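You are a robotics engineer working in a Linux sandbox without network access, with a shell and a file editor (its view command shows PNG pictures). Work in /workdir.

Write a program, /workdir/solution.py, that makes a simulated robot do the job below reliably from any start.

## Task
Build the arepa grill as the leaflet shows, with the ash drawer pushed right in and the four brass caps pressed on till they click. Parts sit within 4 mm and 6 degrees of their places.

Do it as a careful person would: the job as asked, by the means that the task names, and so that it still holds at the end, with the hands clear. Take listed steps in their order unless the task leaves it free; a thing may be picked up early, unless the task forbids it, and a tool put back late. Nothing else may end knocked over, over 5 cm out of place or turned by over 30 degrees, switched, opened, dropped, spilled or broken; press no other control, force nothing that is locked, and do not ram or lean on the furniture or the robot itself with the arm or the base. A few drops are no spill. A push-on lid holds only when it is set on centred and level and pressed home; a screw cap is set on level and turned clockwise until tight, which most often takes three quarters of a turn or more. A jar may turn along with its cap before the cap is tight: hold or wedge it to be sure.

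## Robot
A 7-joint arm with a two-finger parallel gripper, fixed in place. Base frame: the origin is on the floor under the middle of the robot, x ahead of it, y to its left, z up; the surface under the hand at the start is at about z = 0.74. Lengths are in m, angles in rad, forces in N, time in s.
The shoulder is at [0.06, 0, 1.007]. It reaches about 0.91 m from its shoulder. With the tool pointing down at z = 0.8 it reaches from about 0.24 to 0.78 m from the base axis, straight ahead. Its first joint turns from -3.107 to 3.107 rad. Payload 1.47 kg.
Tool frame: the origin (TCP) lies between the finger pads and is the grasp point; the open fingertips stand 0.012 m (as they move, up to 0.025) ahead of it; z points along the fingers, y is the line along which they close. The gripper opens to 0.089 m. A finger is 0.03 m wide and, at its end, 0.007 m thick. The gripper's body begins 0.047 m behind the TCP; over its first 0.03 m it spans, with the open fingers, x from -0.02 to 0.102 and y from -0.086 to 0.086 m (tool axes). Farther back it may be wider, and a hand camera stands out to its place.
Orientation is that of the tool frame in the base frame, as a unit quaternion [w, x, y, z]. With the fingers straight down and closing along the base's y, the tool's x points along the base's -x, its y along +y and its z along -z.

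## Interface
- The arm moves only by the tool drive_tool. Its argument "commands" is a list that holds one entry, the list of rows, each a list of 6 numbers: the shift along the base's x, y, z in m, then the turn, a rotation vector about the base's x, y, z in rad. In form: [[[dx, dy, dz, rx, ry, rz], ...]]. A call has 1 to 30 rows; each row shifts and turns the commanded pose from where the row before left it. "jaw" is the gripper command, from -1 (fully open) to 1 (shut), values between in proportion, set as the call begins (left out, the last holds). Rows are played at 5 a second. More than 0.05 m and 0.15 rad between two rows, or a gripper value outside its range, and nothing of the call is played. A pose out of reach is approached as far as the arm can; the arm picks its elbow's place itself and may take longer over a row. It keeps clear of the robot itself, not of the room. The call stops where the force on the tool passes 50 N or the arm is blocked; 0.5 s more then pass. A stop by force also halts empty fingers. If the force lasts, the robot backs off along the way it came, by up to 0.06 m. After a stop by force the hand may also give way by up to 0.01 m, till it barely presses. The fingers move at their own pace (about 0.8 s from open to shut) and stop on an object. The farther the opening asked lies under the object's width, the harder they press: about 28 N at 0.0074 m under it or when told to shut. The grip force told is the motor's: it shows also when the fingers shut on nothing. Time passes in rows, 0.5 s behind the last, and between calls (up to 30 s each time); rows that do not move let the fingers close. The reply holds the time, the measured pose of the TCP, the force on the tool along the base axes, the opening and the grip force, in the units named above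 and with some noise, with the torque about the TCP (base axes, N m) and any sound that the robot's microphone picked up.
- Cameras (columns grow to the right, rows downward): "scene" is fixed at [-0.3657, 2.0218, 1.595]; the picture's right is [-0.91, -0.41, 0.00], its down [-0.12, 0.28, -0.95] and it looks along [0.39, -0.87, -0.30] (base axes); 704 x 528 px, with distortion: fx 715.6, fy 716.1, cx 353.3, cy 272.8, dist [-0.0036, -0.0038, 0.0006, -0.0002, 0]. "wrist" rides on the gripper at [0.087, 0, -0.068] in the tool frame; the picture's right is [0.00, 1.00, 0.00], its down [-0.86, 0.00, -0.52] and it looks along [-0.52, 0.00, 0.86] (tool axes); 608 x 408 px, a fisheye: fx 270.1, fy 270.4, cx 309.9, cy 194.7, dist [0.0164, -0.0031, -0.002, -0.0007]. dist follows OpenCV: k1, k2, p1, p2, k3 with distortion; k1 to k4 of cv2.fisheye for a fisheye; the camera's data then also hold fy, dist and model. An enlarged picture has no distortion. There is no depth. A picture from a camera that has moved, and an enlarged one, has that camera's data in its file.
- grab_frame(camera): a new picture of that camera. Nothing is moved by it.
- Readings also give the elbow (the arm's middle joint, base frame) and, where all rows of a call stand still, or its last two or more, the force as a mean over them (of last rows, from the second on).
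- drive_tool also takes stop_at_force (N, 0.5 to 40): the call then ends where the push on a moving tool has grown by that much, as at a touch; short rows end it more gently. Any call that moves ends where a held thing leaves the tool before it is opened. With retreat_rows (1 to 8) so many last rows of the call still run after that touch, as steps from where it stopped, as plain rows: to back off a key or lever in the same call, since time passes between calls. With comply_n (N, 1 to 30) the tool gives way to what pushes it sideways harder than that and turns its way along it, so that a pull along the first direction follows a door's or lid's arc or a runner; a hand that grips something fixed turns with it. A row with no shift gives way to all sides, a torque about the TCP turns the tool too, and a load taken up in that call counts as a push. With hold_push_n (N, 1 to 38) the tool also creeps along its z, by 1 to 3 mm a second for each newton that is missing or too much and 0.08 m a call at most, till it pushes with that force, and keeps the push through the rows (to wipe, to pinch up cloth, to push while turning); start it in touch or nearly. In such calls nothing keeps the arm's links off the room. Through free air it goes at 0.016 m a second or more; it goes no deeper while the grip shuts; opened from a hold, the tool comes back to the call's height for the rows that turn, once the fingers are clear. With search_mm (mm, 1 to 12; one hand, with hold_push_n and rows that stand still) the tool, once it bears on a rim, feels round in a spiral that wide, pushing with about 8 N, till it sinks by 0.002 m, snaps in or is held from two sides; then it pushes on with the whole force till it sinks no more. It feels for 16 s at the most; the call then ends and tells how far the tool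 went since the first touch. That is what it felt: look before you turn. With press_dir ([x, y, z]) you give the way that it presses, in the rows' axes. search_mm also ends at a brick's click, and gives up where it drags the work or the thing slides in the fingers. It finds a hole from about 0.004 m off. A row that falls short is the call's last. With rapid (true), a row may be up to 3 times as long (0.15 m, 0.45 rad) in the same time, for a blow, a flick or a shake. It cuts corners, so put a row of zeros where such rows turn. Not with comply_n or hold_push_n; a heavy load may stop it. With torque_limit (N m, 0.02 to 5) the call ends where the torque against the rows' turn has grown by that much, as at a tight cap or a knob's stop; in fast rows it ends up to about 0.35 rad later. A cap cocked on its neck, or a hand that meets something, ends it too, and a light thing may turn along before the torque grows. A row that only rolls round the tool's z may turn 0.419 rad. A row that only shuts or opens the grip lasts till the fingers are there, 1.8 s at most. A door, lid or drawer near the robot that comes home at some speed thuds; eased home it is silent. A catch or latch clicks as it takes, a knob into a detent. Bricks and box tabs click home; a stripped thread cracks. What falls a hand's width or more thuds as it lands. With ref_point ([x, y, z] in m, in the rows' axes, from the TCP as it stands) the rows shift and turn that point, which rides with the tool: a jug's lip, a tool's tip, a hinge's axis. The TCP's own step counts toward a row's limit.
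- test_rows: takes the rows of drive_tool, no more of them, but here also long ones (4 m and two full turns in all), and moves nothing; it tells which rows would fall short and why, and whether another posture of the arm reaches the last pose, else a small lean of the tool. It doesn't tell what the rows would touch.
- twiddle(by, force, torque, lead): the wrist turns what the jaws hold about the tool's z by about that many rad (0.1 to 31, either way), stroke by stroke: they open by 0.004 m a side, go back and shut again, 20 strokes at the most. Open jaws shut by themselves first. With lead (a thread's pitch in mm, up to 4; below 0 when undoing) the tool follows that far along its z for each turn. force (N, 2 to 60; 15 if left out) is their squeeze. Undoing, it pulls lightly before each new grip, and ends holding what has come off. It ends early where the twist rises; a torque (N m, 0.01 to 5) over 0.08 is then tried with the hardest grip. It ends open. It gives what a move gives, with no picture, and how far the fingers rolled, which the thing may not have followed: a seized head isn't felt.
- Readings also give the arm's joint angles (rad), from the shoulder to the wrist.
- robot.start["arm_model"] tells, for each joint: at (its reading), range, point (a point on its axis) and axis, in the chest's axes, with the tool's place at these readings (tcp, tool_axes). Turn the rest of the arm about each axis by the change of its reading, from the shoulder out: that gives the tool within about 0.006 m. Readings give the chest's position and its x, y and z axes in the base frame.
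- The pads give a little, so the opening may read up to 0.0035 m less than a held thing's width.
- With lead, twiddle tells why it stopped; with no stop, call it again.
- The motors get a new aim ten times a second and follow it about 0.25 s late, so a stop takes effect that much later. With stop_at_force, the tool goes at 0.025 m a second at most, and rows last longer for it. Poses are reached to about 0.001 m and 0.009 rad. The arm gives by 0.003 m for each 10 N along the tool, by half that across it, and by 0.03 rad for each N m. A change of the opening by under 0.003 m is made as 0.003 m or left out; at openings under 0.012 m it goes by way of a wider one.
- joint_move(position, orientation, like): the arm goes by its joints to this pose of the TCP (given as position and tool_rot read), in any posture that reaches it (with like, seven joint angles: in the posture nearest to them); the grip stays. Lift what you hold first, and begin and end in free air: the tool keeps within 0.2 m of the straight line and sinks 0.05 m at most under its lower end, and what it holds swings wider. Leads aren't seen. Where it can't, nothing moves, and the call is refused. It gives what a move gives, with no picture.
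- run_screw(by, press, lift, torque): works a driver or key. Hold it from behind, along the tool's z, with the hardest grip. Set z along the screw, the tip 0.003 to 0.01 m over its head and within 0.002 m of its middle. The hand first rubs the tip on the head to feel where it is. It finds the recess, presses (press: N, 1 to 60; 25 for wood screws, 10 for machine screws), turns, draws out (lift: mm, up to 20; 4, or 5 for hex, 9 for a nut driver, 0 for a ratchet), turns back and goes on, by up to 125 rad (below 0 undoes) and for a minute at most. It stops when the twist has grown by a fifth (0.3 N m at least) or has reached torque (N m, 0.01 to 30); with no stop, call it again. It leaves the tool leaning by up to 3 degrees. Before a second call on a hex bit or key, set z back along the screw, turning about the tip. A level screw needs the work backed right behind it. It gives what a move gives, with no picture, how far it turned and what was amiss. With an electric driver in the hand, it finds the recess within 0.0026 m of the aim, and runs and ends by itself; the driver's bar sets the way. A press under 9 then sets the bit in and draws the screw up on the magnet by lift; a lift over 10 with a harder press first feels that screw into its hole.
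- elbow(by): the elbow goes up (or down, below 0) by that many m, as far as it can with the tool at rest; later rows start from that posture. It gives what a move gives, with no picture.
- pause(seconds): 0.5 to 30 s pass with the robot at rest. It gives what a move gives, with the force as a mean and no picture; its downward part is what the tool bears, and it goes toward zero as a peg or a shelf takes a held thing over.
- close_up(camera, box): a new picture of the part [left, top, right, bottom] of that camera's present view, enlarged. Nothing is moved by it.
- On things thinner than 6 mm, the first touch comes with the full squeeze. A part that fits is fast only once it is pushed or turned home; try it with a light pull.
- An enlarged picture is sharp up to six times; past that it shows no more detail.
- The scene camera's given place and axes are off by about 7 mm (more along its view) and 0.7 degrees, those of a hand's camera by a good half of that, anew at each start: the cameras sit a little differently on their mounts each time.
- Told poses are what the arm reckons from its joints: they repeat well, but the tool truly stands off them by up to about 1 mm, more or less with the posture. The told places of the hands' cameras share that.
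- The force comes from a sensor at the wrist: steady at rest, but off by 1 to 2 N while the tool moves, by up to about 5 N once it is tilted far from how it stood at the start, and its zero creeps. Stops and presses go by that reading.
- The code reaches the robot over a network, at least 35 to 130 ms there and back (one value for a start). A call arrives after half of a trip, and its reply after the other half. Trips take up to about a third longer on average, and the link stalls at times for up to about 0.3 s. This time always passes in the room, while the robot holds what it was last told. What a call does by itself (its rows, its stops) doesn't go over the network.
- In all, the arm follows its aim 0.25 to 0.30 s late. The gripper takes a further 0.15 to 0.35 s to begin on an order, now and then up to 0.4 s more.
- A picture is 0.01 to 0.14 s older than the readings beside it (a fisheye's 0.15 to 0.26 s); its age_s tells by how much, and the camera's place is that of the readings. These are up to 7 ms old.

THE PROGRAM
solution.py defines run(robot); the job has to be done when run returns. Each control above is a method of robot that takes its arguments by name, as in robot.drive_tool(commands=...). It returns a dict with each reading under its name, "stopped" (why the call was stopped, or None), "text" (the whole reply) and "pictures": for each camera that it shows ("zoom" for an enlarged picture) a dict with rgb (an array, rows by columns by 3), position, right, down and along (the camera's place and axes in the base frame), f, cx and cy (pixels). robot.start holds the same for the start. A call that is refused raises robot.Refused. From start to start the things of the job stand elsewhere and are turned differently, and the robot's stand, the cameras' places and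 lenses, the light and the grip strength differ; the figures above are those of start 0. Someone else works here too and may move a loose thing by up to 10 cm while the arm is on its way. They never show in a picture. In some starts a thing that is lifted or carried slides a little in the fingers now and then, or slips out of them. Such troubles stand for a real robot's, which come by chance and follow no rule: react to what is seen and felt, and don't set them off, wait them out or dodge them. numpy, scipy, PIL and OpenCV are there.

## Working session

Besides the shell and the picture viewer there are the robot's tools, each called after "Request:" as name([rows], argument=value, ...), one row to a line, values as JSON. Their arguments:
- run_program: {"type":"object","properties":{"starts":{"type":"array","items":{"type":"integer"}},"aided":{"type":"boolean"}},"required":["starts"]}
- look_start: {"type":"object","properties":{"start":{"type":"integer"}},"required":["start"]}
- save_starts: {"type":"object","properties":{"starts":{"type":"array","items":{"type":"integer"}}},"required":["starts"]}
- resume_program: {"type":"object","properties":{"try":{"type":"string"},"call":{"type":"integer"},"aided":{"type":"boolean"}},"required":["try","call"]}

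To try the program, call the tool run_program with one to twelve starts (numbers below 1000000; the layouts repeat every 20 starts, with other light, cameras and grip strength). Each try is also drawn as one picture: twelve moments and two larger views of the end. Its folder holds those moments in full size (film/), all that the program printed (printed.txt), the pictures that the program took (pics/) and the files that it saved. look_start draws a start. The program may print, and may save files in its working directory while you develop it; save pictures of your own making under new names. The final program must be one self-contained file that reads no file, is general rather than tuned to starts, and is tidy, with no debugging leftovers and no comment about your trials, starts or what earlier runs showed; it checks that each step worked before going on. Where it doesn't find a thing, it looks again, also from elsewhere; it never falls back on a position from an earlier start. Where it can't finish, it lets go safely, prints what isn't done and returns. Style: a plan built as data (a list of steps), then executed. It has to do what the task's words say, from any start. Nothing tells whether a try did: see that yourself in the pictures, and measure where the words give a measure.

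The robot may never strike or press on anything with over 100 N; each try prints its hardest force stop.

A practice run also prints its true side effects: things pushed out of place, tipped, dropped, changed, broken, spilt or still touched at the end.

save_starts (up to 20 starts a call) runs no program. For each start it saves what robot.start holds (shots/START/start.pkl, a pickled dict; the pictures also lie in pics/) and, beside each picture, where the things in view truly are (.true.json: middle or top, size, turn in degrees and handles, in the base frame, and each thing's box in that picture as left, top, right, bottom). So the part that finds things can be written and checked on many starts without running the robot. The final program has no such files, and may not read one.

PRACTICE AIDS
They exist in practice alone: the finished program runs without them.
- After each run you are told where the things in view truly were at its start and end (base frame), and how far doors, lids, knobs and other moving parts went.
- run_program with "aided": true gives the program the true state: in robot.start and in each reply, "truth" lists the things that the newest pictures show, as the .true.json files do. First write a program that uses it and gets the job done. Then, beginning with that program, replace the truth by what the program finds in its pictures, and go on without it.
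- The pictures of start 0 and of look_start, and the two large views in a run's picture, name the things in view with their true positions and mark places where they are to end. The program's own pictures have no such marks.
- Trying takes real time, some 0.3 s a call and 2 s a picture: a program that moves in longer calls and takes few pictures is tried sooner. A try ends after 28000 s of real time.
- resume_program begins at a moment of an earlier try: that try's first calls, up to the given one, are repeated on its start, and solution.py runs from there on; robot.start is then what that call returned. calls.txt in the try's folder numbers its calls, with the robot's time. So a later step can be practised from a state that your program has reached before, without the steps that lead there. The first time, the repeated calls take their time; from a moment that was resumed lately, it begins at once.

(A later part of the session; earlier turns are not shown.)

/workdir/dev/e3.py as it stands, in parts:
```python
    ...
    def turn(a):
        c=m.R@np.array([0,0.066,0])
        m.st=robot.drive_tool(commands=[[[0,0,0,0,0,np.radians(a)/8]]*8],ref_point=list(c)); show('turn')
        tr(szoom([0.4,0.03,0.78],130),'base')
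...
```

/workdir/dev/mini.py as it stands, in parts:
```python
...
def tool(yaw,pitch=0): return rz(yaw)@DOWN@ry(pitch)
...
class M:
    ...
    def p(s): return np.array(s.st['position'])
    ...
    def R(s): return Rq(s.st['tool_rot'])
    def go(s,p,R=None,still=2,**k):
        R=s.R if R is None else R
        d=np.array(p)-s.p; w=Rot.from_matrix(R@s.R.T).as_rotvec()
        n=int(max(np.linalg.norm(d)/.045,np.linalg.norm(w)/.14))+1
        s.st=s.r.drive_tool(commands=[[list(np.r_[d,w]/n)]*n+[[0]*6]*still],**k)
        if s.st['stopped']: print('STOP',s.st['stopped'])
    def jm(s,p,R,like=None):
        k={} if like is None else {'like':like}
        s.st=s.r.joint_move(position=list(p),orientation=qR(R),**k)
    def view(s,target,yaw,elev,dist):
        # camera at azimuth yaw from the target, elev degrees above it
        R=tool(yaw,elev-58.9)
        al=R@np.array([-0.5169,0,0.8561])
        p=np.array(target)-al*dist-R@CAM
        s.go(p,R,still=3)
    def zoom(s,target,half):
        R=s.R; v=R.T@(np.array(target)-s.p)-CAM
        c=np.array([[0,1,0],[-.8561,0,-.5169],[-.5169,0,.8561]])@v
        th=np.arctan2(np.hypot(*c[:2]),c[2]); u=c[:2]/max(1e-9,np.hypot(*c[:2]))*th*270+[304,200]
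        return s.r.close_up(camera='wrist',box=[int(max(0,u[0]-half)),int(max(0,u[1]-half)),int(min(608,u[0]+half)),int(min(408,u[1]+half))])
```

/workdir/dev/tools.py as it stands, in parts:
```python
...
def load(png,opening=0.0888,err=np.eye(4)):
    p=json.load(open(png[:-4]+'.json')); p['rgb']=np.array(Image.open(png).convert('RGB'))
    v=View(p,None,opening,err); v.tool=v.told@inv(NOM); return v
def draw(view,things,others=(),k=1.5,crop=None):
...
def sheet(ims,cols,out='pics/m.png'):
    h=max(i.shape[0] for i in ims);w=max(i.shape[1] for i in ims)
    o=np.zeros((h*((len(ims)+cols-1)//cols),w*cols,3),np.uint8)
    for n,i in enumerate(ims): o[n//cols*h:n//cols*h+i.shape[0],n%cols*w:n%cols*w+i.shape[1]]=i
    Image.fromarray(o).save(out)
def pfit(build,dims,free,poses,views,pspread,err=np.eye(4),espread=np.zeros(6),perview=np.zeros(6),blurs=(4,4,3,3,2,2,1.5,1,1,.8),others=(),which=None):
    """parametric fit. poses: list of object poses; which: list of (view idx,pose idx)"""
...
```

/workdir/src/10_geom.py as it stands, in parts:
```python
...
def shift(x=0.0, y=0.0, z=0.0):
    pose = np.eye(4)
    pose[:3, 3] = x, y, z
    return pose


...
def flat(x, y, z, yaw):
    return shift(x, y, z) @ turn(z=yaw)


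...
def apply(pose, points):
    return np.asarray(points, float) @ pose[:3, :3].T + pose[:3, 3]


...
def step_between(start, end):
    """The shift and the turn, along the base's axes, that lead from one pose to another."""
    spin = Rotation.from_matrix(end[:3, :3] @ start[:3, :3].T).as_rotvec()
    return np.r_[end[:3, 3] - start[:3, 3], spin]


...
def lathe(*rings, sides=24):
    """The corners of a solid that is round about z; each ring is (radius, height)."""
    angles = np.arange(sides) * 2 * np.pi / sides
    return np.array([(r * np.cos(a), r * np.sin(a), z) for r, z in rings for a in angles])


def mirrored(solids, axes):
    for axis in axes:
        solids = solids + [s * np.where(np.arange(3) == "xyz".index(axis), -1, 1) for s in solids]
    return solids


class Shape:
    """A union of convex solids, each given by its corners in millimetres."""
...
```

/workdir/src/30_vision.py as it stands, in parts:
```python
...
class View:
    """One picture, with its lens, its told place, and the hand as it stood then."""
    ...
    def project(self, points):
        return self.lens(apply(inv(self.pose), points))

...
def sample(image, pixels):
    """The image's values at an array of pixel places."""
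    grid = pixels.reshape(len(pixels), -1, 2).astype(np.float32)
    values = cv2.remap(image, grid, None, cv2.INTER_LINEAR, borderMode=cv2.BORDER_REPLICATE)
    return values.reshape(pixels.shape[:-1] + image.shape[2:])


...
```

Request:
run_program(starts=[6], aided=true)

```text
start 6: the program ran to its end; ended at 108 s after 60 calls; force stops 0; side effects: ag drawer is still touched; picture: runs/007_start6/film.png
truly, at the start (base frame, m): grill base middle [0.387, 0.029, 0.757], turned -88.0 degrees; grooved corner post middle [0.385, 0.39, 0.813], turned -90.0 degrees; grooved corner post middle [0.385, 0.336, 0.813], turned -90.0 degrees; grooved corner post middle [0.385, 0.282, 0.813], turned -90.0 degrees; grooved corner post middle [0.385, 0.228, 0.813], turned -90.0 degrees; notched side panel middle [0.639, 0.315, 0.797], turned -90.0 degrees; ledged end panel middle [0.534, 0.315, 0.797], turned -90.0 degrees; notched side panel middle [0.589, 0.315, 0.797], turned -90.0 degrees; ledged end panel middle [0.481, 0.315, 0.797], turned -90.0 degrees; ash drawer middle [0.633, -0.408, 0.749], turned -5.0 degrees; charcoal grate middle [0.623, -0.084, 0.762], turned -84.0 degrees; grill bar middle [0.349, -0.368, 0.765], turned 0.0 degrees; grill bar middle [0.377, -0.368, 0.765], turned 0.0 degrees; grill bar middle [0.403, -0.368, 0.765], turned 0.0 degrees; grill bar middle [0.431, -0.368, 0.765], turned 0.0 degrees; grill bar middle [0.459, -0.368, 0.765], turned 0.0 degrees
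truly, at the end (base frame, m): grill base middle [0.387, 0.029, 0.757], turned -88.0 degrees; grooved corner post middle [0.385, 0.39, 0.813], turned -92.0 degrees; grooved corner post middle [0.385, 0.336, 0.813], turned -90.0 degrees; grooved corner post middle [0.385, 0.282, 0.813], turned -90.0 degrees; grooved corner post middle [0.385, 0.228, 0.813], turned -90.0 degrees; notched side panel middle [0.639, 0.315, 0.797], turned -90.0 degrees; ledged end panel middle [0.534, 0.315, 0.797], turned -90.0 degrees; notched side panel middle [0.591, 0.316, 0.797], turned -90.0 degrees; ledged end panel middle [0.445, 0.317, 0.771], turned -88.0 degrees; ash drawer middle [0.634, -0.409, 0.81], turned -95.0 degrees; charcoal grate middle [0.623, -0.084, 0.762], turned -84.0 degrees; grill bar middle [0.349, -0.368, 0.765], turned 0.0 degrees; grill bar middle [0.377, -0.368, 0.765], turned 0.0 degrees; grill bar middle [0.403, -0.368, 0.765], turned 0.0 degrees; grill bar middle [0.431, -0.368, 0.765], turned 0.0 degrees; grill bar middle [0.459, -0.368, 0.765], turned 0.0 degrees
free [0.4857, 0.3149, 0.9599] 0.022 [0.13, 0.59, 0.25] [-0.01, -0.03, 0.0]  []
grip [0.4821, 0.3148, 0.8391] 0.0032 [-2.78, -0.55, 0.84] [0.12, 0.44, -0.02]  []
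lift [0.4879, 0.3143, 0.9905] 0.0028 [-0.2, -0.18, -2.69] [0.01, 0.0, 0.0]  []
STOP stopped in row 1: the force on the tool changed by as much as was asked; the commanded pose now lies on the row's line, as far along as the tool got
back [0.4853, 0.3153, 0.8572] 0.0028 [-0.1, 0.1, -2.3] [0.05, 0.05, 0.02] stopped in row 1: the force on the tool changed by as much as was asked; the commanded pose now lies on the row's line, as far along as the tool got []
free [0.5895, 0.3146, 0.9597] 0.022 [0.54, 0.07, -0.04] [0.01, 0.0, 0.0]  []
grip [0.5887, 0.315, 0.8396] 0.0028 [0.4, 0.17, 0.11] [0.01, -0.07, -0.02]  []
lift [0.5891, 0.3148, 0.9903] 0.0028 [0.01, 0.01, -3.76] [-0.01, 0.04, 0.0]  []
back [0.5893, 0.3147, 0.8399] 0.0028 [0.47, -0.12, -3.77] [0.04, 0.07, 0.0]  []
above [0.5876, -0.3255, 0.873] 0.022 [-0.12, -0.2, 0.83] [0.04, 0.04, 0.02]  []
at [0.5874, -0.3256, 0.7725] 0.022 [-0.44, -0.12, 0.94] [0.03, 0.0, 0.03]  []
grip [0.5873, -0.3257, 0.7726] 0.0032 [-0.55, -0.07, 1.0] [0.05, 0.14, -0.03]  []
lift [0.5878, -0.3253, 0.8327] 0.0032 [-0.61, 0.0, -1.16] [0.19, 0.11, 0.01]  []
[([0.635, -0.407, 0.807], -4.0, 2)]
down [0.7149, -0.3624, 0.7732] 0.0028 [0.35, -0.7, -0.66] [0.05, -0.01, 0.04]  []
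above [0.5545, -0.4021, 0.872] 0.044 [-0.65, -0.03, 0.75] [0.03, 0.01, 0.0]  []
at [0.5532, -0.4021, 0.7713] 0.044 [-0.07, -0.03, 0.58] [0.01, 0.03, 0.01]  []
grip [0.5531, -0.4021, 0.7714] 0.03 [-0.18, 0.0, 0.73] [0.14, -0.02, 0.01]  []
lift [0.5535, -0.4019, 0.8314] 0.03 [-0.16, -0.15, -1.29] [0.04, 0.21, 0.01]  []
[([0.634, -0.409, 0.809], -95.0, 0)]
lift [0.5541, -0.4019, 0.8317] 0.03 [-0.24, -0.41, -1.61] [0.03, 0.23, 0.01]  []
[([0.634, -0.409, 0.81], -95.0, 0)]
```

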